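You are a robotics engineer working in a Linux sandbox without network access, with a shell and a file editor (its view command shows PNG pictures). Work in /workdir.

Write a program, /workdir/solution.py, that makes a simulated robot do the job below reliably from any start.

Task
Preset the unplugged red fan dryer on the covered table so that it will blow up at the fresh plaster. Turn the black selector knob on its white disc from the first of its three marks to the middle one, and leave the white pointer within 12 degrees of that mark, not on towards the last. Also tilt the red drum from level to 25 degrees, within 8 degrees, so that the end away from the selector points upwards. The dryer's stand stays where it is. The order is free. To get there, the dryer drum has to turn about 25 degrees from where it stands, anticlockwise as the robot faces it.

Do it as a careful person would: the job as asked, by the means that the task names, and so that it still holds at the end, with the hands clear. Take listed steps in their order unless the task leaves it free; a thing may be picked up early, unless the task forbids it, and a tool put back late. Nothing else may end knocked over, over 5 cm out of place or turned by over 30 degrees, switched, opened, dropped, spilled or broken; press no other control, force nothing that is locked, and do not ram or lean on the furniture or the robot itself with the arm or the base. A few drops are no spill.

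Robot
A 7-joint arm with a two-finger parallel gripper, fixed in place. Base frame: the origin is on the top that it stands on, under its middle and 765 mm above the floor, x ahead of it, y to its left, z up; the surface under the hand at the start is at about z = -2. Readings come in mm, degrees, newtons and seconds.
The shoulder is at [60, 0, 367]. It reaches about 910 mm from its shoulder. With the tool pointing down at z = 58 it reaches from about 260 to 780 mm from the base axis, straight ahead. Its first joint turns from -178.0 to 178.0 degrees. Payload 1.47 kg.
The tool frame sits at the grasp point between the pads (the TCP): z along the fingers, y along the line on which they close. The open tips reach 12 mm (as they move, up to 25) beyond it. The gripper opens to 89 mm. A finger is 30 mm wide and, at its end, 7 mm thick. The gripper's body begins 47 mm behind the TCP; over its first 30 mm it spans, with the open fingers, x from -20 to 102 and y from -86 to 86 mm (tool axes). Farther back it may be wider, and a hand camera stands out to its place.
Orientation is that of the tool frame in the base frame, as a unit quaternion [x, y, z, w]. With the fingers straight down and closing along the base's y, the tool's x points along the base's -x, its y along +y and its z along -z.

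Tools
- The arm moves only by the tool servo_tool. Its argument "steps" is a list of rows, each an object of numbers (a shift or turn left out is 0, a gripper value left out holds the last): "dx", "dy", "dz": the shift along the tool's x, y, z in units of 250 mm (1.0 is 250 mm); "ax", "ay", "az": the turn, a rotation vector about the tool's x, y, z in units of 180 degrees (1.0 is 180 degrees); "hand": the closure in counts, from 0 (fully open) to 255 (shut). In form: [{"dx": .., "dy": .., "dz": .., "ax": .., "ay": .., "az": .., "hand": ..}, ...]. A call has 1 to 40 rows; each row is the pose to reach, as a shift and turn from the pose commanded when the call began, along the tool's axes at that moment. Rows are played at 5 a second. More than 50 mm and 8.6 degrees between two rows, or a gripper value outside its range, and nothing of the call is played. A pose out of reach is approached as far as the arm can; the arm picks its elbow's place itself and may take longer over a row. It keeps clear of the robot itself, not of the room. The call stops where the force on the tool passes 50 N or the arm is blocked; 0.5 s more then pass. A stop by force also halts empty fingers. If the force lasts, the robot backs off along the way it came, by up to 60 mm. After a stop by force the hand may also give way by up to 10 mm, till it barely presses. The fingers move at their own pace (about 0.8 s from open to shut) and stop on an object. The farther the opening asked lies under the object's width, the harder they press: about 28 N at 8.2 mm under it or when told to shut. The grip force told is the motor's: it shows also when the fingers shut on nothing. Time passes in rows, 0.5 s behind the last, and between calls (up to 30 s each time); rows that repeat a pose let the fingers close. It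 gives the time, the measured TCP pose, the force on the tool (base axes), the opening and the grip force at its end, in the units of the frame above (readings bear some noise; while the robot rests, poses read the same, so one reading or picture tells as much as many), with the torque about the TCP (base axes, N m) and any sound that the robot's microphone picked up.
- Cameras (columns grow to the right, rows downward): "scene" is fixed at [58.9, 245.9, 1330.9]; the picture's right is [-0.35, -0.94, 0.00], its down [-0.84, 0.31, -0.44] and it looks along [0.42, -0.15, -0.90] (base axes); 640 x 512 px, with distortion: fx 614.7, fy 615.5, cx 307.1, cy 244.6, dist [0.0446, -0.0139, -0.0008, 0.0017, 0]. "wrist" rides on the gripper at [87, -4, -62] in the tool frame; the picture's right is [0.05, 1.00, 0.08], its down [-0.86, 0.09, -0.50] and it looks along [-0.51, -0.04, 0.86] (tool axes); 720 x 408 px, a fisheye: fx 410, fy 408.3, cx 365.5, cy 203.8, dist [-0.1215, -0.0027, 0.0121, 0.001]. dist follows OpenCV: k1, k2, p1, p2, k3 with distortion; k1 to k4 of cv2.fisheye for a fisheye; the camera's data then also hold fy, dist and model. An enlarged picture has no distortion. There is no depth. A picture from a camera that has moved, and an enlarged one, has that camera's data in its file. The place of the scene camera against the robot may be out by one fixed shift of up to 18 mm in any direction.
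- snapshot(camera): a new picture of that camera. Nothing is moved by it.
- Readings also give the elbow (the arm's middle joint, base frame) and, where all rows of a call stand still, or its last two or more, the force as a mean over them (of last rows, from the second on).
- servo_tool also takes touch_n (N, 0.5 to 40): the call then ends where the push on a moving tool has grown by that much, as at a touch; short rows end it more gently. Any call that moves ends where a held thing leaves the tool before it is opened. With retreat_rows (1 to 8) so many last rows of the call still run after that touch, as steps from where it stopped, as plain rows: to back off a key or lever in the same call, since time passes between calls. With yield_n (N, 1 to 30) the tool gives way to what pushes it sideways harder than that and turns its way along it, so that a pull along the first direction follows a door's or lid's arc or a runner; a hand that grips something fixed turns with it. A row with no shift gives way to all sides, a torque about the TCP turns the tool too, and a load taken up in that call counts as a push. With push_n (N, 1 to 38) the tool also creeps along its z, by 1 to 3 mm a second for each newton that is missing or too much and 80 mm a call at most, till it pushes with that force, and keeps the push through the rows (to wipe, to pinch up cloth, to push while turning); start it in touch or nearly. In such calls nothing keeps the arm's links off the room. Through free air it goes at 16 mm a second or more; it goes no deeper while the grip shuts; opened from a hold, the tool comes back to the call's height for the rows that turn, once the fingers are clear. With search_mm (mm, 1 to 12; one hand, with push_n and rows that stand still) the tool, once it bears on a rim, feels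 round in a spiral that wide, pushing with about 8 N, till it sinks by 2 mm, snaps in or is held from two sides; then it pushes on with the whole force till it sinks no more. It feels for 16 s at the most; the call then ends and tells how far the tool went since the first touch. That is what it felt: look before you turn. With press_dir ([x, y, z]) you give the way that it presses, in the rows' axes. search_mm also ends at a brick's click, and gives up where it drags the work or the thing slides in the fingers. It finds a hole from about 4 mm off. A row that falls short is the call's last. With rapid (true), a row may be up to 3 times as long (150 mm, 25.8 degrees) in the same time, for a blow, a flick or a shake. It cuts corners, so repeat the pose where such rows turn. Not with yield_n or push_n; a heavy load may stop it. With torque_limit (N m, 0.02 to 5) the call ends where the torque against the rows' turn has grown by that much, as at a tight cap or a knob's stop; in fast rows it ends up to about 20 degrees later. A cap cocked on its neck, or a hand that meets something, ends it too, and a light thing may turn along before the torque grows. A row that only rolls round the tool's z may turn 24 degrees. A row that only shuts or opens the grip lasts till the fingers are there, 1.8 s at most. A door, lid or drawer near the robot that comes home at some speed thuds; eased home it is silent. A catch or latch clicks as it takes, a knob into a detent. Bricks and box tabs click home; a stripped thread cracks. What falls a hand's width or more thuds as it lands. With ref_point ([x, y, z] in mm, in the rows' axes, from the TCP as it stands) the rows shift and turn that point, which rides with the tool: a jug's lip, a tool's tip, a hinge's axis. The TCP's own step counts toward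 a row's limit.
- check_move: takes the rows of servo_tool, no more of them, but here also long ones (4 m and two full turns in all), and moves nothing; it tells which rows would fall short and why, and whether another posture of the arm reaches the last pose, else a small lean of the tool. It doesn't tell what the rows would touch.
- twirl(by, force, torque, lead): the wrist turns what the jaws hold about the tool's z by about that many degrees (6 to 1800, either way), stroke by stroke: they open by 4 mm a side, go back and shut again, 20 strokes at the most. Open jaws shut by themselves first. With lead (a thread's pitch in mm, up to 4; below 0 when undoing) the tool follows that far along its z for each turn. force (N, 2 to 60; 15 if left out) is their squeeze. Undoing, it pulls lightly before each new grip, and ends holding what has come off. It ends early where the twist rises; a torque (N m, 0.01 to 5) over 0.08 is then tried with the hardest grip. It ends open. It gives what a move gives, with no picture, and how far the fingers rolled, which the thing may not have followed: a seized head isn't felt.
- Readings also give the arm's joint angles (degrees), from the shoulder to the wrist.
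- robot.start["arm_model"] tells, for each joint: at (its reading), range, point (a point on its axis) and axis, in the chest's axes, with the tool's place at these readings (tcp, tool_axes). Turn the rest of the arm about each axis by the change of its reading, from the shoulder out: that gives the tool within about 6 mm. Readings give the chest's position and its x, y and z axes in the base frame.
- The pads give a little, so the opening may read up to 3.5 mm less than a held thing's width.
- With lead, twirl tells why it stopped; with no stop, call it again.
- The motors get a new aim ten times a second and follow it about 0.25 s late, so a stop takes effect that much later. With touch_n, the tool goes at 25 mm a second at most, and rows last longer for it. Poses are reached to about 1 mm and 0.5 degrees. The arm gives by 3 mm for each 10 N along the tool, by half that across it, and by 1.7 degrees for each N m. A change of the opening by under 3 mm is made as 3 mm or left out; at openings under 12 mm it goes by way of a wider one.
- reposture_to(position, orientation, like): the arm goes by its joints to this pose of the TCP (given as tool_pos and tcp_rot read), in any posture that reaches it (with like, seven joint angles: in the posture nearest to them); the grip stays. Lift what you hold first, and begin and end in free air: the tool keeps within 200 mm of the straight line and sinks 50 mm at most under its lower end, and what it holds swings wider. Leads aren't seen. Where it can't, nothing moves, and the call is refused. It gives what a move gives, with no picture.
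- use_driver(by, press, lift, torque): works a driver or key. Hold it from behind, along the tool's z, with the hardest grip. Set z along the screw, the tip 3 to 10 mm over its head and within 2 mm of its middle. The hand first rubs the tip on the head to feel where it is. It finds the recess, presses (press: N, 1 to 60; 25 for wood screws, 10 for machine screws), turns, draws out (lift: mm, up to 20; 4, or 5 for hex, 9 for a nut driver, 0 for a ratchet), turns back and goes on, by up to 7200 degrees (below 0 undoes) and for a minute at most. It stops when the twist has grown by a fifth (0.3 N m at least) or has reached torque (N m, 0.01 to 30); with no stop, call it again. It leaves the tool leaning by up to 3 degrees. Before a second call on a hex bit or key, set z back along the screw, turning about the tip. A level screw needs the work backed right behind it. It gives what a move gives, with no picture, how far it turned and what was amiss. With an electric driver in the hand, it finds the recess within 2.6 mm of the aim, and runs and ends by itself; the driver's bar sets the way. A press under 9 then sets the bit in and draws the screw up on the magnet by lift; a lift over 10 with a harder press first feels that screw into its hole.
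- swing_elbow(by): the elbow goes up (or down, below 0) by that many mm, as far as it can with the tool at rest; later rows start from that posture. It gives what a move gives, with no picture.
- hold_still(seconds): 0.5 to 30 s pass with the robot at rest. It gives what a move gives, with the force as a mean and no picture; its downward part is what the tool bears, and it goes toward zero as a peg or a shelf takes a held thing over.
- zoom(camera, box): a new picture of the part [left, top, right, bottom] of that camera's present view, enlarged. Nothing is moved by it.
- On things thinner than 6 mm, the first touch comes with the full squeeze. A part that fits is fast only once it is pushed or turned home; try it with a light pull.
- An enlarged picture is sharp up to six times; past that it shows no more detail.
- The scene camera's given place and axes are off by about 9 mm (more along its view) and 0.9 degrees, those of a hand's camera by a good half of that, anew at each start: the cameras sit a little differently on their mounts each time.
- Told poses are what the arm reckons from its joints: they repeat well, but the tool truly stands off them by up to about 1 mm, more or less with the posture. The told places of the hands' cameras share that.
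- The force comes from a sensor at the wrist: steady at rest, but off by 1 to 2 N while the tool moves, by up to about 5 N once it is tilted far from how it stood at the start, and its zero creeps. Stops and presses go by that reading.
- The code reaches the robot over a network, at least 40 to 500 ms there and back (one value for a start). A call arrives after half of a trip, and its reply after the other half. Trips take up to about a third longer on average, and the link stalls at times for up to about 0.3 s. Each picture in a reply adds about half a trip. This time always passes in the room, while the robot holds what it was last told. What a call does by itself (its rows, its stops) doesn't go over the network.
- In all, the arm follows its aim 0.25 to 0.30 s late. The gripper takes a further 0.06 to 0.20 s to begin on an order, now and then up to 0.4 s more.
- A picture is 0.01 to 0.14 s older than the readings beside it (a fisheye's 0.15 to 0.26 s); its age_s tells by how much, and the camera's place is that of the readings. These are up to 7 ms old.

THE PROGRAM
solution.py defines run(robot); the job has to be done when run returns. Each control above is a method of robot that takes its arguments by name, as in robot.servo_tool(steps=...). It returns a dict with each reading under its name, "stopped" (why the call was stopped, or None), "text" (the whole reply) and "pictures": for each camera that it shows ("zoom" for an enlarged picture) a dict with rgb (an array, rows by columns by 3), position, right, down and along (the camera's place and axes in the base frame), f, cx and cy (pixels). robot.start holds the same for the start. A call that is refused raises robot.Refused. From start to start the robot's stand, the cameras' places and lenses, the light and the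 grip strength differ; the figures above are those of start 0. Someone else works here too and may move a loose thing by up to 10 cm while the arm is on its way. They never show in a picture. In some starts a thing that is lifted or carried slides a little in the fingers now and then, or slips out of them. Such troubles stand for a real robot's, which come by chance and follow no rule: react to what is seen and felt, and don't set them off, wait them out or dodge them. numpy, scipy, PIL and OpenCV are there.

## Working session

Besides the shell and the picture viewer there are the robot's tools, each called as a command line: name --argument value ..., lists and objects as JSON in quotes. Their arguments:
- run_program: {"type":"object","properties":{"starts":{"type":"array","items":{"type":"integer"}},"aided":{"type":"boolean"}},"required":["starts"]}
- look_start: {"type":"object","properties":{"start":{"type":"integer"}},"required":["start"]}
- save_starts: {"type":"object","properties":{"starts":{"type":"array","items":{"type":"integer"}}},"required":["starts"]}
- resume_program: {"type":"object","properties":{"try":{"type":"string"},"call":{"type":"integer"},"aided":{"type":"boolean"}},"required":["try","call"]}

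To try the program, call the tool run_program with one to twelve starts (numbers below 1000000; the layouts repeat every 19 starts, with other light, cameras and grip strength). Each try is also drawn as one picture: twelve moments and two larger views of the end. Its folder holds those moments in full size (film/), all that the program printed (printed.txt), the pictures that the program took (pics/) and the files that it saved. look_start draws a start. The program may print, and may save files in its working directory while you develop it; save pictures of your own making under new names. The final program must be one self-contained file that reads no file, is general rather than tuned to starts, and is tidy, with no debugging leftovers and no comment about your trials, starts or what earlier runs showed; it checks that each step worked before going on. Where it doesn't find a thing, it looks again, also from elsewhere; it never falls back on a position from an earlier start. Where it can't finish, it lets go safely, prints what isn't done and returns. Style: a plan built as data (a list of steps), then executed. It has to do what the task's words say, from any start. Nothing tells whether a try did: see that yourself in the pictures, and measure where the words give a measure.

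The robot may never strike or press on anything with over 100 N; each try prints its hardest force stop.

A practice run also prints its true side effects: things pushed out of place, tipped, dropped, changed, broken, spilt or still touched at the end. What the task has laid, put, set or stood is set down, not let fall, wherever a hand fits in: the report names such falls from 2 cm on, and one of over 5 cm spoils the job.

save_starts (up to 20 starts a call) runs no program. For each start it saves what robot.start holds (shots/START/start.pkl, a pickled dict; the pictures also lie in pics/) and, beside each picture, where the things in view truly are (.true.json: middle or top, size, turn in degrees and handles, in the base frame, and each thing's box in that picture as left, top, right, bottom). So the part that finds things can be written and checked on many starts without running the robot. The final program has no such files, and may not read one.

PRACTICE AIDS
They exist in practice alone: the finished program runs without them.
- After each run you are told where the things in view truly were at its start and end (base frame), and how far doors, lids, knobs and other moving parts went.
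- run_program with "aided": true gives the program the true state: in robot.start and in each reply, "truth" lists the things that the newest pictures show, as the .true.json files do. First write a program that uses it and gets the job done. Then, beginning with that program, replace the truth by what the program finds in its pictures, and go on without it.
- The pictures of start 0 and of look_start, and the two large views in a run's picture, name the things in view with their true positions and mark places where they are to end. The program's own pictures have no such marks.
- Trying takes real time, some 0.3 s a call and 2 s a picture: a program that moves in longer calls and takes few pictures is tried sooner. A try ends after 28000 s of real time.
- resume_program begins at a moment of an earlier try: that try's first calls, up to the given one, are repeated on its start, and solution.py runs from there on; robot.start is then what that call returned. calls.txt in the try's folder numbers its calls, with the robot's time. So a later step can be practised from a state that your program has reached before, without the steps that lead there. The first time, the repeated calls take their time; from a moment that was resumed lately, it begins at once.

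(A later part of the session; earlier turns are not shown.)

View /workdir/dev/scenes0.png

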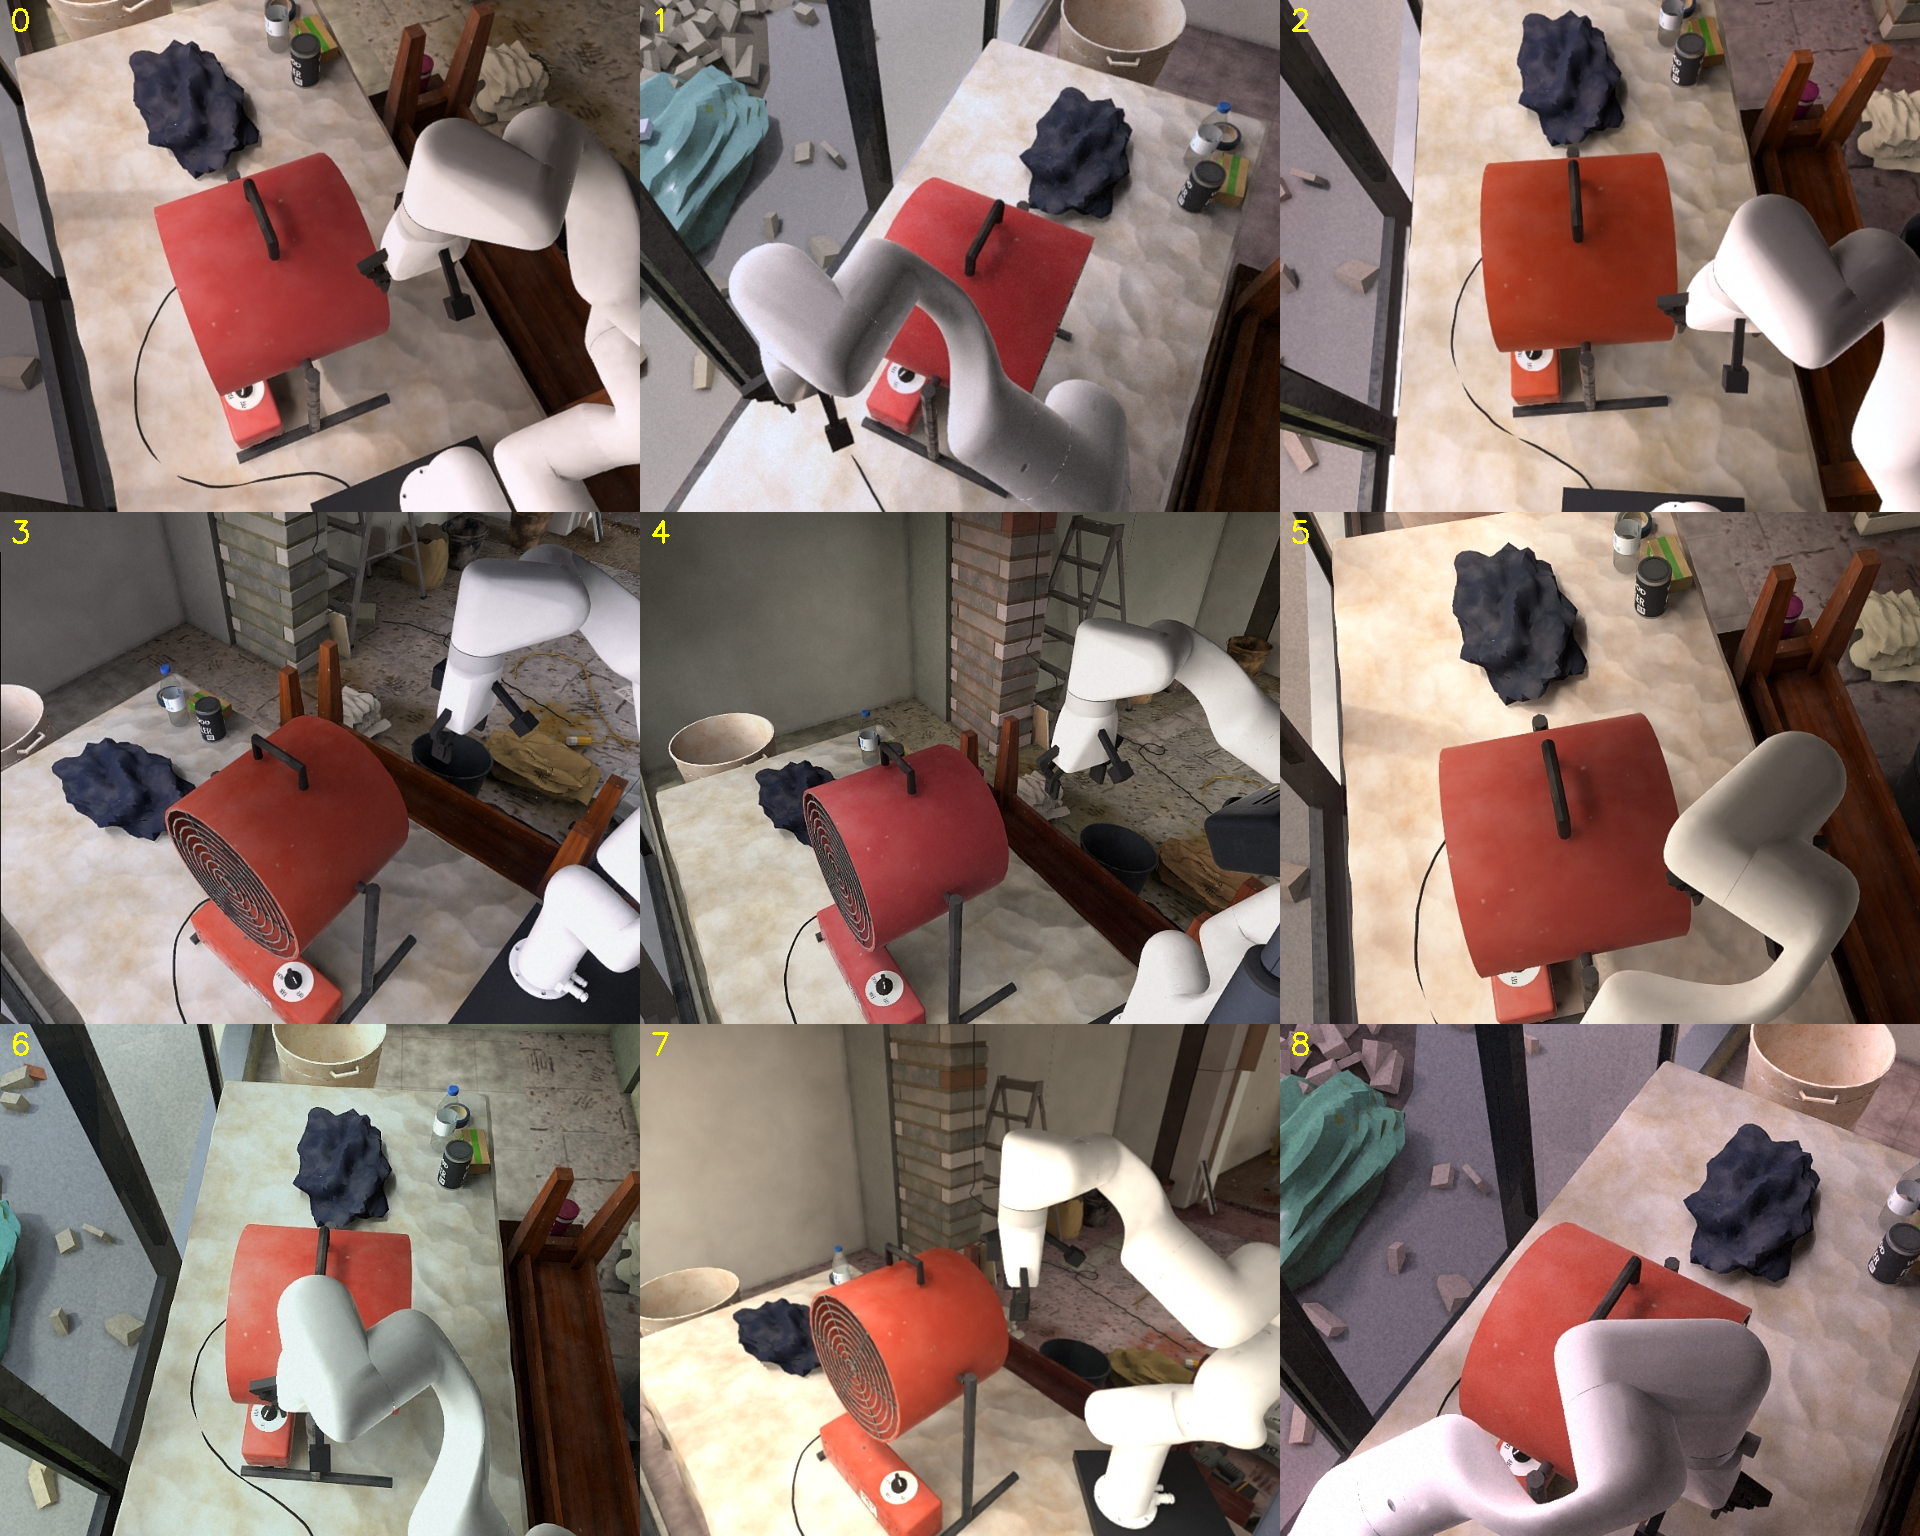

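View /workdir/dev/scenes1.png

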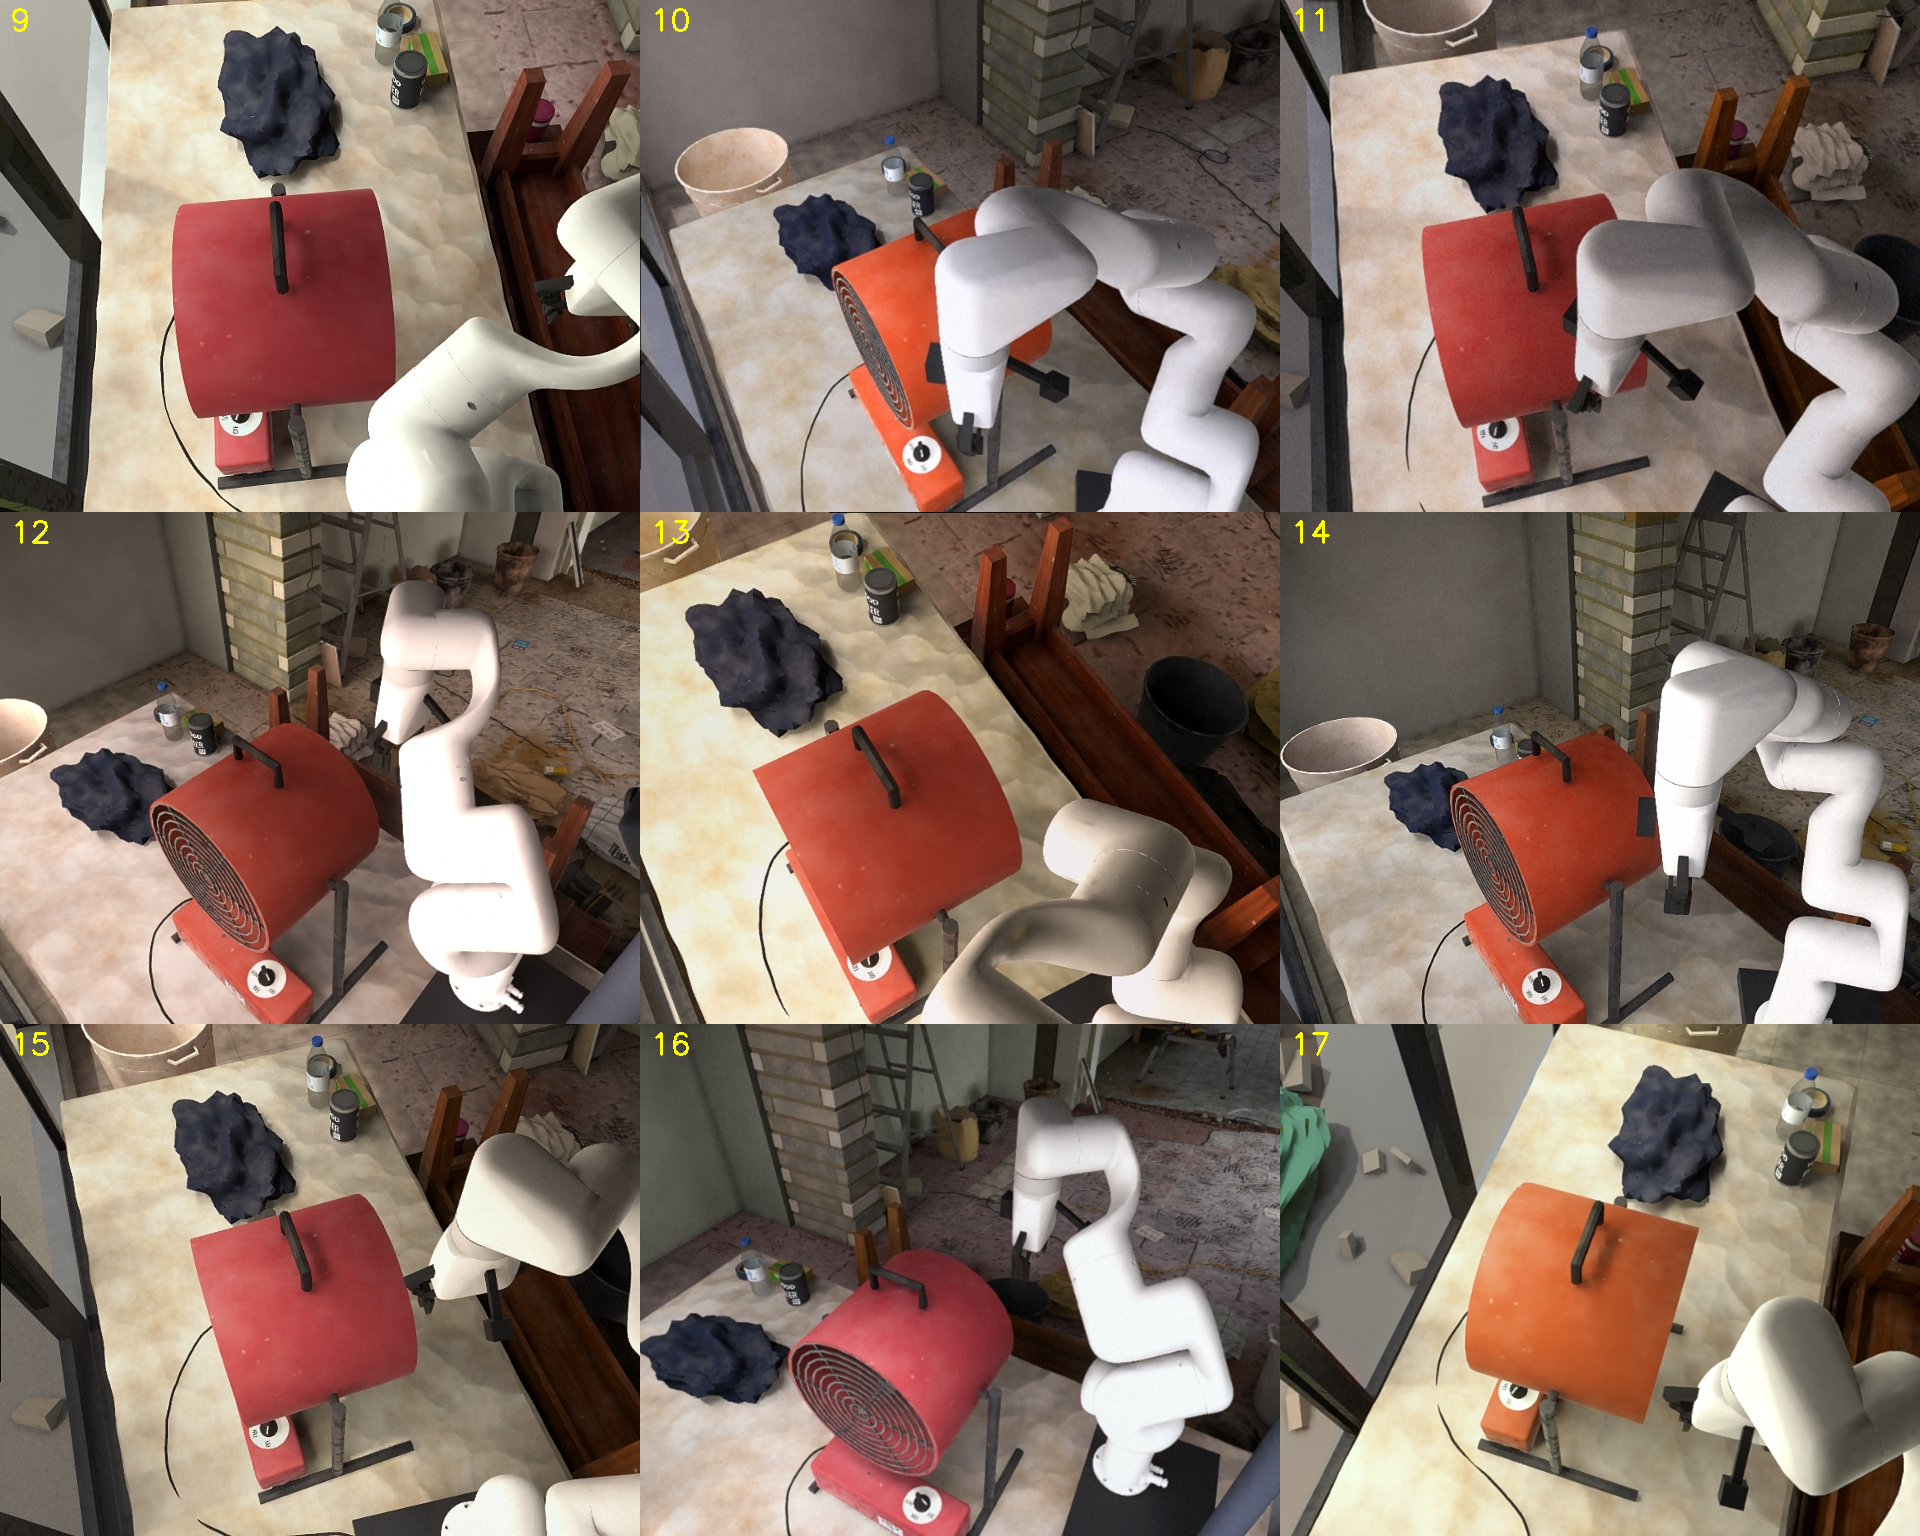

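View /workdir/dev/wrists.png

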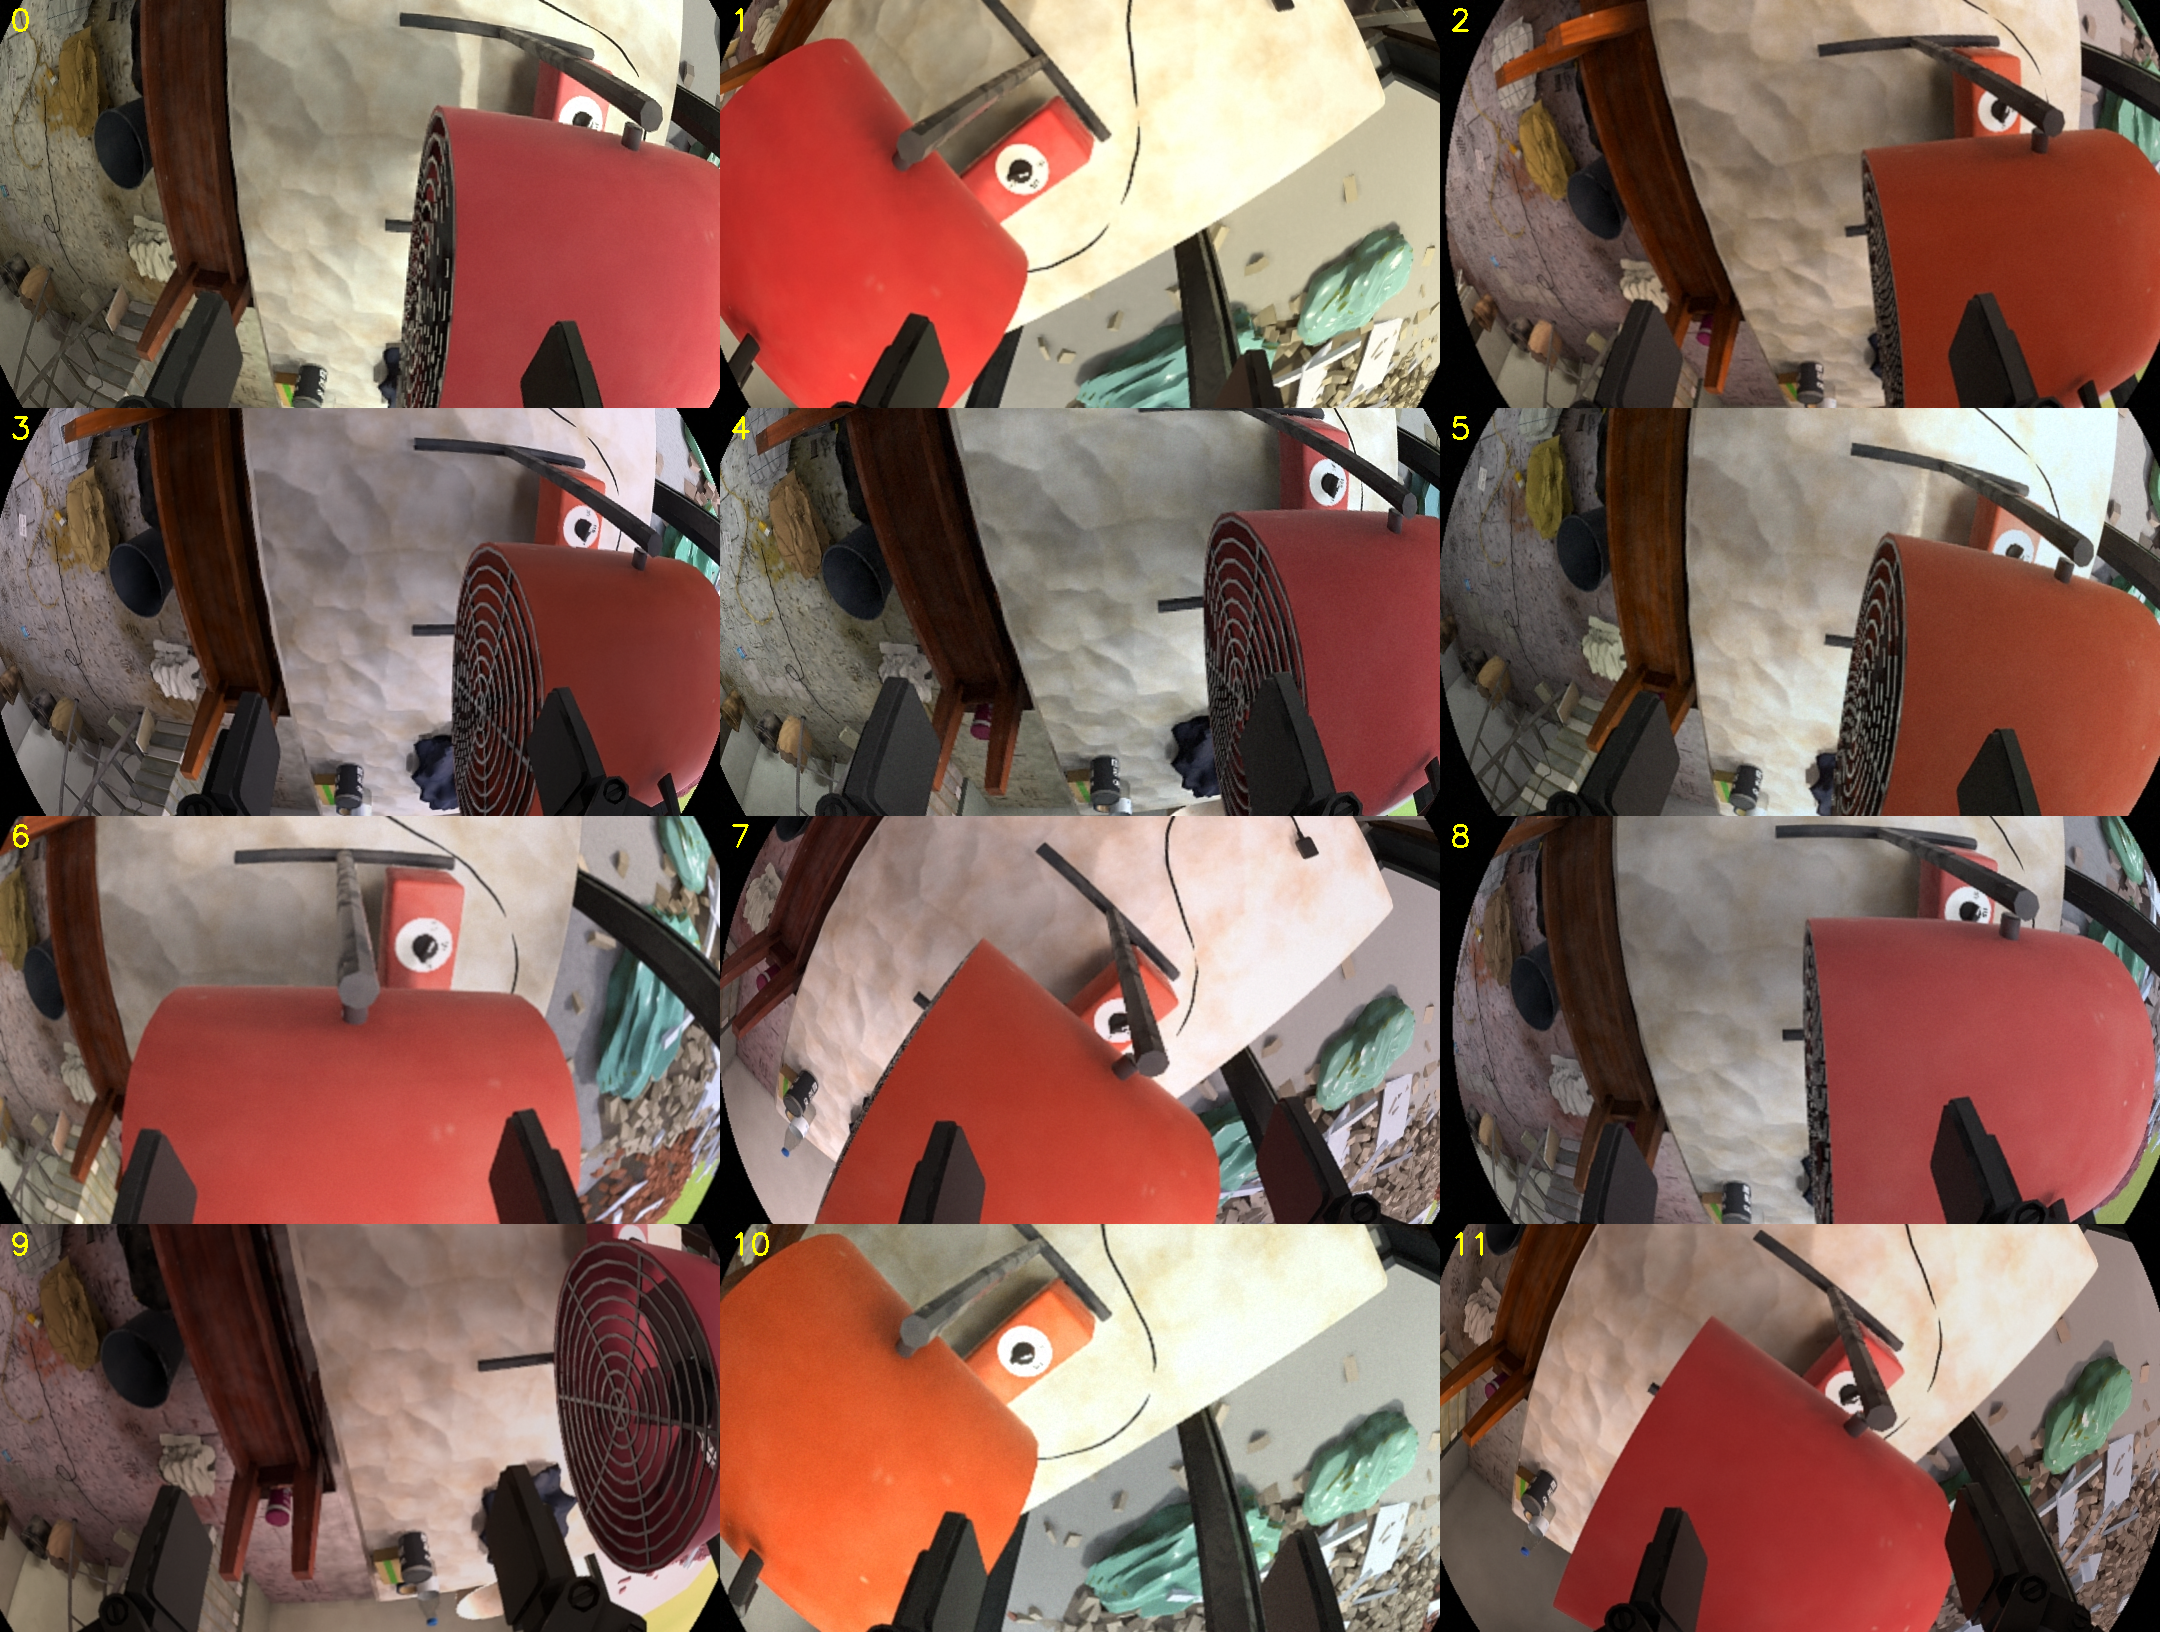

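```bash
cd /workdir && python3 -c "
import pickle, json, numpy as np
np.set_printoptions(suppress=True,precision=2,linewidth=200)
for i in range(19):
    s=pickle.load(open(f'shots/{i}/start.pkl','rb'))
    print(i,s['tool_pos'],s['tcp_rot'],s['joint angles'],s['elbow'])
    for c in ('scene','wrist'):
        p=s['pictures'][c]; print('   ',c,p['position'],p['along'],p['f'],p['rgb'].shape,p.get('model'),p.get('dist'))
    T={}
    for c in ('scene','wrist'):
        for t in json.load(open(f'shots/{i}/pics/000_{c}.true.json'))['things']: T[t['name']]=t
    for t in T.values(): print('      ',t['name'],t['centre'],t.get('handles'),t.get('axis'),t.get('pivot'),t.get('now'),t.get('shut_open'))
"
```

```text
0 [326.5, -13.6, 589.6] [0.0, 1.0, 0.0, 0.0] [89.2, -53.6, -32.5, 96.4, -33.0, 127.4, -133.0] [84.8, -210.1, 575.9]
    scene [  58.9  245.9 1330.9] [ 0.42 -0.15 -0.9 ] 614.7 (512, 640, 3) radial [ 0.04 -0.01 -0.    0.    0.  ]
    wrist [239.3 -17.7 651.9] [ 0.51 -0.04 -0.86] 410.0 (408, 720, 3) fisheye [-0.12 -0.    0.01  0.  ]
       dryer dial [376.0, 264.0, 133.0] [[376.0, 264.0, 141.0]] [0.0, 0.0, -1.0] [376.0, 264.0, 123.0] 0.0 [0.0, 140.0]
       dryer drum [467.0, 155.0, 419.0] [[467.0, 155.0, 618.0]] [-1.0, -0.01, 0.0] [467.0, 155.0, 418.0] 0.0 [0.0, 40.0]
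1 [324.6, 34.5, 589.3] [0.0, 1.0, -0.001, 0.0] [72.9, -41.9, -29.9, 98.8, -22.1, 117.4, -140.8] [37.0, -162.0, 615.0]
    scene [  32.   -18.1 1312.2] [ 0.46 -0.2  -0.86] 599.0 (512, 640, 3) radial [ 0.03 -0.01 -0.   -0.    0.  ]
    wrist [230.6  33.  649.5] [ 0.47 -0.07 -0.88] 409.2 (408, 720, 3) fisheye [-0.13 -0.01  0.01 -0.  ]
       dryer dial [462.0, -98.0, 132.0] [[462.0, -98.0, 140.0]] [0.0, 0.0, -1.0] [462.0, -98.0, 122.0] 0.0 [0.0, 140.0]
       dryer drum [437.0, -237.0, 417.0] [[437.0, -237.0, 617.0]] [-0.65, 0.76, 0.0] [437.0, -237.0, 417.0] 0.0 [0.0, 40.0]
2 [327.0, -0.6, 589.6] [-0.001, 1.0, 0.0, 0.0] [77.3, -46.8, -32.1, 97.9, -26.9, 121.2, -140.7] [47.1, -185.0, 599.8]
    scene [  96.4  157.2 1338.2] [ 0.41  0.02 -0.91] 590.7 (512, 640, 3) radial [ 0.06 -0.02 -0.   -0.    0.  ]
    wrist [237.6   2.7 647.5] [ 0.51 -0.03 -0.86] 377.4 (408, 720, 3) fisheye [-0.11 -0.    0.01  0.  ]
       dryer dial [393.0, 295.0, 128.0] [[393.0, 295.0, 136.0]] [0.0, 0.0, -1.0] [393.0, 295.0, 118.0] 0.0 [0.0, 140.0]
       dryer drum [496.0, 197.0, 413.0] [[496.0, 197.0, 613.0]] [-0.99, -0.12, 0.0] [496.0, 197.0, 413.0] 0.0 [0.0, 40.0]
3 [325.7, 20.5, 589.6] [0.0, 1.0, 0.0, 0.0] [71.4, -42.6, -30.2, 98.7, -22.6, 117.8, -142.7] [32.9, -165.1, 614.1]
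    scene [  30.7  631.4 1182.6] [ 0.47 -0.52 -0.71] 539.1 (512, 640, 3) radial [-0.    0.01 -0.    0.    0.  ]
    wrist [233.6  15.8 651.4] [ 0.54 -0.04 -0.84] 394.3 (408, 720, 3) fisheye [-0.14  0.01  0.01  0.  ]
       dryer dial [407.0, 359.0, 127.0] [[407.0, 359.0, 135.0]] [0.0, 0.0, -1.0] [407.0, 359.0, 117.0] 0.0 [0.0, 140.0]
       dryer drum [499.0, 251.0, 412.0] [[499.0, 251.0, 612.0]] [-1.0, -0.02, 0.0] [499.0, 251.0, 412.0] 0.0 [0.0, 40.0]
4 [322.7, 47.9, 589.8] [0.001, 1.0, -0.001, 0.0] [55.4, -35.7, -22.9, 99.7, -14.4, 113.1, -149.2] [1.9, -119.8, 633.0]
    scene [-209.4  552.3 1099.3] [ 0.72 -0.36 -0.59] 501.0 (512, 640, 3) radial [-0.  0. -0. -0.  0.]
    wrist [236.3  49.7 652.5] [ 0.59 -0.03 -0.81] 426.1 (408, 720, 3) fisheye [-0.15 -0.01  0.01  0.  ]
       dryer dial [383.0, 412.0, 132.0] [[383.0, 412.0, 140.0]] [0.0, 0.0, -1.0] [383.0, 412.0, 122.0] 0.0 [0.0, 140.0]
       dryer drum [485.0, 314.0, 417.0] [[485.0, 314.0, 617.0]] [-0.99, -0.12, 0.0] [485.0, 314.0, 417.0] 0.0 [0.0, 40.0]
5 [326.5, -17.8, 589.3] [0.0, 1.0, 0.0, 0.0] [-89.2, -50.4, 32.7, 97.2, 30.2, 124.3, 131.3] [84.9, 198.0, 588.0]
    scene [ 115.5  194.9 1341.1] [ 0.43 -0.1  -0.9 ] 697.9 (512, 640, 3) radial [ 0.02  0.    0.   -0.    0.  ]
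    wrist [241.  -22.5 650.1] [ 0.49 -0.04 -0.87] 381.6 (408, 720, 3) fisheye [-0.12  0.01  0.01  0.  ]
       dryer dial [396.0, 267.0, 126.0] [[396.0, 267.0, 134.0]] [0.0, 0.0, -1.0] [396.0, 267.0, 116.0] 0.0 [0.0, 140.0]
       dryer drum [482.0, 154.0, 411.0] [[482.0, 154.0, 611.0]] [-1.0, 0.03, 0.0] [482.0, 154.0, 411.0] 0.0 [0.0, 40.0]
6 [321.2, 54.6, 589.8] [0.0, 1.0, 0.0, 0.0] [60.5, -36.7, -24.5, 99.7, -15.6, 113.7, -145.9] [12.0, -130.0, 630.9]
    scene [  67.2   65.6 1321.3] [ 0.49 -0.01 -0.87] 566.2 (512, 640, 3) radial [ 0.05 -0.   -0.   -0.    0.  ]
    wrist [229.2  60.2 651.7] [ 0.54  0.01 -0.84] 426.8 (408, 720, 3) fisheye [-0.14 -0.01  0.01 -0.  ]
       dryer dial [458.0, 166.0, 133.0] [[458.0, 166.0, 141.0]] [0.0, 0.0, -1.0] [458.0, 166.0, 123.0] 0.0 [0.0, 140.0]
       dryer drum [537.0, 47.0, 418.0] [[537.0, 47.0, 618.0]] [-0.99, 0.1, 0.0] [537.0, 47.0, 418.0] 0.0 [0.0, 40.0]
7 [323.1, -48.2, 589.8] [0.0, 1.0, 0.0, 0.001] [-81.7, -44.2, 31.2, 98.4, 24.4, 119.0, 134.2] [62.0, 174.1, 609.1]
    scene [ 444.8  619.1 1017.2] [-0.01 -0.86 -0.51] 467.4 (512, 640, 3) radial [ 0.06 -0.01  0.    0.    0.  ]
    wrist [234.7 -54.  648.1] [ 0.52  0.   -0.86] 388.3 (408, 720, 3) fisheye [-0.1  -0.01  0.01  0.  ]
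       dryer dial [548.0, -18.0, 132.0] [[548.0, -18.0, 140.0]] [0.0, 0.0, -1.0] [548.0, -18.0, 122.0] 0.0 [0.0, 140.0]
       dryer drum [525.0, -158.0, 417.0] [[525.0, -158.0, 617.0]] [-0.66, 0.75, 0.0] [525.0, -158.0, 417.0] 0.0 [0.0, 40.0]
8 [324.4, -40.2, 589.6] [0.001, 1.0, -0.003, 0.001] [-90.9, -49.1, 32.5, 97.5, 28.9, 122.8, 128.7] [91.1, 192.0, 592.0]
    scene [  68.2  -51.4 1321. ] [ 0.49  0.26 -0.83] 704.9 (512, 640, 3) radial [-0.01  0.01  0.   -0.    0.  ]
    wrist [236.1 -33.3 650.2] [ 0.53  0.03 -0.85] 418.3 (408, 720, 3) fisheye [-0.17 -0.02  0.01  0.  ]
       dryer dial [403.0, 225.0, 129.0] [[403.0, 225.0, 137.0]] [0.0, 0.0, -1.0] [403.0, 225.0, 119.0] 0.0 [0.0, 140.0]
       dryer drum [486.0, 110.0, 414.0] [[486.0, 110.0, 614.0]] [-1.0, 0.06, 0.0] [486.0, 110.0, 414.0] 0.0 [0.0, 40.0]
9 [320.9, -56.3, 589.6] [0.001, 1.0, 0.001, 0.0] [-95.6, -49.5, 32.6, 97.4, 29.4, 123.6, 124.3] [107.2, 190.1, 591.1]
    scene [  -8.7  281.6 1355.2] [ 0.44 -0.01 -0.9 ] 671.3 (512, 640, 3) radial [ 0.06 -0.02 -0.   -0.    0.  ]
    wrist [231.2 -54.1 651.6] [ 0.59 -0.03 -0.81] 417.0 (408, 720, 3) fisheye [-0.12 -0.01  0.01  0.  ]
       dryer dial [312.0, 430.0, 126.0] [[312.0, 430.0, 134.0]] [0.0, 0.0, -1.0] [312.0, 430.0, 116.0] 0.0 [0.0, 140.0]
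       dryer drum [412.0, 328.0, 411.0] [[412.0, 328.0, 611.0]] [-1.0, -0.09, 0.0] [412.0, 328.0, 411.0] 0.0 [0.0, 40.0]
       dryer fan [411.0, 338.0, 411.0] None [0.09, -1.0, 0.0] [412.0, 328.0, 411.0] 0.0 [0.0, 360.0]
10 [325.0, 30.3, 589.3] [0.001, 1.0, 0.0, 0.001] [72.3, -42.3, -29.9, 98.9, -22.2, 117.3, -141.2] [34.9, -164.2, 615.0]
    scene [ 265.9  353.5 1221.7] [ 0.1  -0.68 -0.72] 554.3 (512, 640, 3) radial [ 0.01 -0.   -0.    0.    0.  ]
    wrist [232.6  24.8 653.1] [ 0.56 -0.05 -0.83] 405.5 (408, 720, 3) fisheye [-0.12  0.01  0.01 -0.  ]
       dryer dial [459.0, -105.0, 132.0] [[459.0, -105.0, 140.0]] [0.0, 0.0, -1.0] [459.0, -105.0, 122.0] 0.0 [0.0, 140.0]
       dryer drum [435.0, -245.0, 417.0] [[435.0, -245.0, 617.0]] [-0.66, 0.75, 0.0] [435.0, -245.0, 417.0] 0.0 [0.0, 40.0]
11 [325.6, -28.0, 589.1] [0.0, 1.0, -0.002, 0.0] [84.6, -52.9, -32.6, 96.7, -32.5, 126.8, -137.3] [69.1, -208.8, 578.9]
    scene [ 221.2  231.7 1306.3] [ 0.26 -0.43 -0.86] 634.7 (512, 640, 3) radial [ 0.02  0.01 -0.   -0.    0.  ]
    wrist [235.3 -28.5 651.4] [ 0.53 -0.06 -0.85] 376.3 (408, 720, 3) fisheye [-0.08 -0.01  0.01 -0.  ]
       dryer dial [525.0, 28.0, 129.0] [[525.0, 28.0, 136.0]] [0.0, 0.0, -1.0] [525.0, 28.0, 118.0] 0.0 [0.0, 140.0]
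       dryer drum [512.0, -114.0, 414.0] [[512.0, -114.0, 613.0]] [-0.71, 0.7, 0.0] [512.0, -114.0, 413.0] 0.0 [0.0, 40.0]
12 [326.7, -4.5, 589.5] [0.002, 1.0, 0.001, 0.0] [-88.2, -51.3, 32.6, 97.0, 31.0, 125.2, 132.9] [82.1, 202.2, 584.9]
    scene [  -3.9  602.5 1163.5] [ 0.48 -0.56 -0.68] 517.4 (512, 640, 3) radial [0.01 0.02 0.   0.   0.  ]
    wrist [231.9  -6.9 653.2] [ 0.47 -0.01 -0.88] 392.1 (408, 720, 3) fisheye [-0.13 -0.    0.01 -0.  ]
       dryer dial [392.0, 294.0, 130.0] [[392.0, 294.0, 138.0]] [0.0, 0.0, -1.0] [392.0, 294.0, 120.0] 0.0 [0.0, 140.0]
       dryer drum [478.0, 181.0, 416.0] [[478.0, 181.0, 615.0]] [-1.0, 0.04, 0.0] [478.0, 181.0, 415.0] 0.0 [0.0, 40.0]
13 [326.7, 17.5, 589.4] [0.0, 1.0, 0.0, 0.0] [57.4, -38.1, -26.4, 99.5, -17.5, 114.5, -151.3] [2.1, -134.0, 626.9]
    scene [ 345.1  -15.7 1362.8] [-0.2  -0.42 -0.89] 684.1 (512, 640, 3) radial [ 0.05 -0.01 -0.    0.    0.  ]
    wrist [238.7  15.2 648.7] [ 0.5  -0.02 -0.87] 387.7 (408, 720, 3) fisheye [-0.11 -0.01  0.01 -0.  ]
       dryer dial [338.0, -325.0, 125.0] [[338.0, -325.0, 133.0]] [0.0, 0.0, -1.0] [338.0, -325.0, 115.0] 0.0 [0.0, 140.0]
       dryer drum [236.0, -424.0, 411.0] [[236.0, -424.0, 610.0]] [-0.08, 1.0, 0.0] [236.0, -424.0, 410.0] 0.0 [0.0, 40.0]
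14 [316.5, 74.2, 589.3] [0.0, 1.0, 0.0, 0.0] [81.6, -42.0, -29.9, 98.9, -22.0, 117.3, -132.1] [62.0, -164.1, 615.1]
    scene [ 379.3  553.1 1101.7] [ 0.07 -0.81 -0.59] 513.9 (512, 640, 3) radial [ 0.03 -0.01 -0.   -0.    0.  ]
    wrist [225.2  78.7 651.3] [ 0.53  0.03 -0.85] 403.6 (408, 720, 3) fisheye [-0.13 -0.    0.01  0.  ]
       dryer dial [550.0, -40.0, 127.0] [[550.0, -40.0, 135.0]] [0.0, 0.0, -1.0] [550.0, -40.0, 117.0] 0.0 [0.0, 140.0]
       dryer drum [531.0, -181.0, 412.0] [[531.0, -181.0, 612.0]] [-0.68, 0.73, 0.0] [531.0, -181.0, 412.0] 0.0 [0.0, 40.0]
15 [324.8, 33.8, 589.3] [0.0, 1.0, 0.0, 0.0] [72.8, -42.0, -29.9, 98.8, -22.1, 117.4, -140.9] [36.9, -162.9, 614.9]
    scene [  -1.9  279.1 1316.2] [ 0.47 -0.11 -0.88] 606.5 (512, 640, 3) radial [ 0.06 -0.02 -0.   -0.    0.  ]
    wrist [233.7  32.4 649.9] [ 0.48  0.03 -0.88] 374.8 (408, 720, 3) fisheye [-0.1   0.01  0.01  0.  ]
       dryer dial [338.0, 340.0, 128.0] [[338.0, 340.0, 136.0]] [0.0, 0.0, -1.0] [338.0, 340.0, 118.0] 0.0 [0.0, 140.0]
       dryer drum [439.0, 240.0, 414.0] [[439.0, 240.0, 613.0]] [-0.99, -0.11, 0.0] [439.0, 240.0, 413.0] 0.0 [0.0, 40.0]
16 [326.3, -22.5, 589.4] [0.0, 1.0, 0.0, 0.0] [-89.5, -50.1, 32.7, 97.2, 30.0, 124.0, 130.7] [87.0, 197.0, 589.2]
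    scene [ 137.   687.8 1126. ] [ 0.32 -0.68 -0.65] 505.3 (512, 640, 3) radial [-0. -0.  0. -0.  0.]
    wrist [231.4 -18.7 652.7] [ 0.58  0.05 -0.82] 400.8 (408, 720, 3) fisheye [-0.12 -0.01  0.01  0.  ]
       dryer dial [417.0, 268.0, 128.0] [[417.0, 268.0, 136.0]] [0.0, 0.0, -1.0] [417.0, 268.0, 118.0] 0.0 [0.0, 140.0]
       dryer drum [498.0, 151.0, 413.0] [[498.0, 152.0, 613.0]] [-1.0, 0.08, 0.0] [498.0, 151.0, 413.0] 0.0 [0.0, 40.0]
       dryer fan [499.0, 161.0, 413.0] None [-0.08, -1.0, 0.0] [498.0, 151.0, 413.0] -0.0 [0.0, 360.0]
17 [327.1, 0.1, 589.5] [0.0, 1.0, 0.0, 0.0] [77.4, -46.7, -32.1, 97.9, -26.9, 121.1, -140.6] [46.9, -185.0, 600.0]
    scene [ 105.6  119.1 1333.7] [ 0.45  0.11 -0.89] 642.0 (512, 640, 3) radial [-0.01  0.   -0.   -0.    0.  ]
    wrist [242.5  -1.7 650.2] [ 0.54 -0.06 -0.84] 374.8 (408, 720, 3) fisheye [-0.11  0.    0.01 -0.  ]
       dryer dial [452.0, 338.0, 127.0] [[452.0, 338.0, 135.0]] [0.0, 0.0, -1.0] [452.0, 338.0, 117.0] 0.0 [0.0, 140.0]
       dryer drum [534.0, 221.0, 412.0] [[534.0, 221.0, 612.0]] [-1.0, 0.07, 0.0] [534.0, 221.0, 412.0] 0.0 [0.0, 40.0]
       dryer fan [534.0, 231.0, 412.0] None [-0.07, -1.0, 0.0] [534.0, 221.0, 412.0] -0.0 [0.0, 360.0]
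18 [327.2, -5.2, 589.4] [0.0, 1.0, 0.0, 0.0] [92.6, -54.4, -32.4, 96.3, -33.7, 128.3, -130.1] [97.9, -210.9, 573.9]
    scene [   4.2  118.8 1312.1] [ 0.5   0.05 -0.86] 565.7 (512, 640, 3) radial [ 0.06 -0.01  0.   -0.    0.  ]
    wrist [241.5  -6.  650.8] [ 0.58  0.01 -0.81] 389.0 (408, 720, 3) fisheye [-0.13 -0.    0.01  0.  ]
       dryer dial [388.0, 288.0, 129.0] [[388.0, 288.0, 137.0]] [0.0, 0.0, -1.0] [388.0, 288.0, 119.0] 0.0 [0.0, 140.0]
       dryer drum [476.0, 177.0, 414.0] [[476.0, 177.0, 614.0]] [-1.0, 0.02, 0.0] [476.0, 177.0, 414.0] 0.0 [0.0, 40.0]
```

```bash
cd /workdir && cat > solution.py <<'E'
import numpy as np, pickle
def run(robot):
    out=[]
    for box in ([260,435,324,499],[230,210,330,290],[410,120,570,270],[150,190,430,510],[160,370,420,511],[430,290,639,511]):
        r=robot.zoom(camera='scene',box=box)
        p=r['pictures']['zoom']
        print({k:(v if k!='rgb' else v.shape) for k,v in p.items()})
        out.append(p)
    print(r['text'])
    r=robot.zoom(camera='wrist',box=[540,80,630,150]); out.append(r['pictures']['zoom'])
    print({k:(v if k!='rgb' else v.shape) for k,v in out[-1].items()})
    print(r.keys())
    r=robot.check_move(steps=[{'dz':-0.4},{'dz':-2.0}])
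    print(r)
    pickle.dump(out,open('z.pkl','wb'))
E
```

```text
(no output)
```

run_program --starts '[3]' --aided true

```text
start 3: the program ran to its end; ended at 4 s after 8 calls; force stops 0; side effects: none; picture: runs/003_start3/film.png
truly, at the start (base frame, mm): dryer dial middle [407.0, 359.0, 127.0], turned to 0.0 degrees (shut 0.0, open 140.0); dryer drum middle [499.0, 251.0, 412.0], turned to 0.0 degrees (shut 0.0, open 40.0)
truly, at the end (base frame, mm): dryer dial middle [407.0, 359.0, 127.0], turned to 0.0 degrees (shut 0.0, open 140.0); dryer drum middle [499.0, 251.0, 412.0], turned to 0.0 degrees (shut 0.0, open 40.0)
truly, parts that move: dryer dial turns from 0 (shut) to 140 (open) degrees: 0 at the start, 0 to 0 on the way, 0 at the end; dryer drum turns from 0 (shut) to 40 (open) degrees: 0 at the start, 0 to 0 on the way, 0 at the end
12, 640, 3)}
{'position': array([  30.7,  631.4, 1182.6]), 'right': array([-0.7415, -0.671 ,  0.    ]), 'down': array([-0.4789,  0.5292, -0.7004]), 'along': array([ 0.47  , -0.5194, -0.7137]), 'f': 3445.1, 'cx': 658.5, 'cy': 286.5, 'age_s': 0.047, 'rgb': (512, 640, 3)}
{'position': array([  30.7,  631.4, 1182.6]), 'right': array([-0.7415, -0.671 ,  0.    ]), 'down': array([-0.4789,  0.5292, -0.7004]), 'along': array([ 0.47  , -0.5194, -0.7137]), 'f': 1841.4, 'cx': -215.1, 'cy': 460.1, 'age_s': 0.026, 'rgb': (512, 640, 3)}
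{'position': array([  30.7,  631.4, 1182.6]), 'right': array([-0.7415, -0.671 ,  0.    ]), 'down': array([-0.4789,  0.5292, -0.7004]), 'along': array([ 0.47  , -0.5194, -0.7137]), 'f': 861.3, 'cx': 388.9, 'cy': 103.7, 'age_s': 0.048, 'rgb': (512, 640, 3)}
{'position': array([  30.7,  631.4, 1182.6]), 'right': array([-0.7415, -0.671 ,  0.    ]), 'down': array([-0.4789,  0.5292, -0.7004]), 'along': array([ 0.47  , -0.5194, -0.7137]), 'f': 1325.1, 'cx': 426.1, 'cy': -143.9, 'age_s': 0.027, 'rgb': (512, 640, 3)}
{'position': array([  30.7,  631.4, 1182.6]), 'right': array([-0.7415, -0.671 ,  0.    ]), 'down': array([-0.4789,  0.5292, -0.7004]), 'along': array([ 0.47  , -0.5194, -0.7137]), 'f': 1249.4, 'cx': -132.9, 'cy': -81.5, 'age_s': 0.026, 'rgb': (512, 640, 3)}
2.32 times; it has an f, cx and cy of its own
{'position': array([233.6,  15.7, 651.4]), 'right': array([ 0.0242,  0.9993, -0.0281]), 'down': array([ 0.839 , -0.005 ,  0.5442]), 'along': array([ 0.5437, -0.0367, -0.8385]), 'f': 1524.7, 'cx': -771.9, 'cy': 836.7, 'age_s': 0.184, 'rgb': (720, 720, 3)}
dict_keys(['stopped', 'text', '3.87 times; it has an f, cx and cy of its own', 'truth', 'pictures'])
{'stopped': None, 'text': 'would fall short: row 2 (row 2: joint 7 at its end (1 is at the shoulder); short by 353.0 mm and 0.0 degrees; no clear posture reaches the last pose from here)', 'would fall short': 'row 2 (row 2: joint 7 at its end (1 is at the shoulder); short by 353.0 mm and 0.0 degrees; no clear posture reaches the last pose from here)', 'truth': [{'name': 'dryer dial', 'centre': [407.0, 359.0, 127.0], 'handles': [[407.0, 359.0, 135.0]], 'moves': 'turns', 'axis': [0.0, 0.0, -1.0], 'pivot': [407.0, 359.0, 117.0], 'now': 0.0, 'shut_open': [0.0, 140.0]}, {'name': 'dryer drum', 'centre': [499.0, 251.0, 412.0],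 'handles': [[499.0, 251.0, 612.0]], 'moves': 'turns', 'axis': [-1.0, -0.02, 0.0], 'pivot': [499.0, 251.0, 412.0], 'now': 0.0, 'shut_open': [0.0, 40.0]}], 'pictures': {}}
```

```bash
cd /workdir && ls -R runs/003_start3 | head -60; cat runs/003_start3/calls.txt; python3 -c "
import pickle,numpy as np,cv2,glob
o=pickle.load(open(glob.glob('runs/003_start3/**/z.pkl',recursive=True)[0],'rb'))
ims=[p['rgb'] for p in o[:6]]
cv2.imwrite('dev/a.png',np.vstack([np.hstack(ims[:3]),np.hstack(ims[3:])])[...,::-1])
"
```

```text
runs/003_start3:
calls.txt
film
film.png
pics
printed.txt
solution.py
z.pkl

runs/003_start3/film:
00_0s.png
01_0s.png
02_0s.png
03_0s.png
04_0s.png
05_0s.png
06_4s.png
07_4s.png
08_4s.png
09_4s.png
10_4s.png
11_4s.png

runs/003_start3/pics:
000_scene.json
000_scene.png
000_wrist.json
000_wrist.png
001_zoom.json
001_zoom.png
002_zoom.json
002_zoom.png
003_zoom.json
003_zoom.png
004_zoom.json
004_zoom.png
005_zoom.json
005_zoom.png
006_zoom.json
006_zoom.png
007_zoom.json
007_zoom.png
1 0.2 s zoom
2 0.7 s zoom
3 1.2 s zoom
4 1.7 s zoom
5 2.2 s zoom
6 2.8 s zoom
7 3.3 s zoom
8 3.8 s check_move
```

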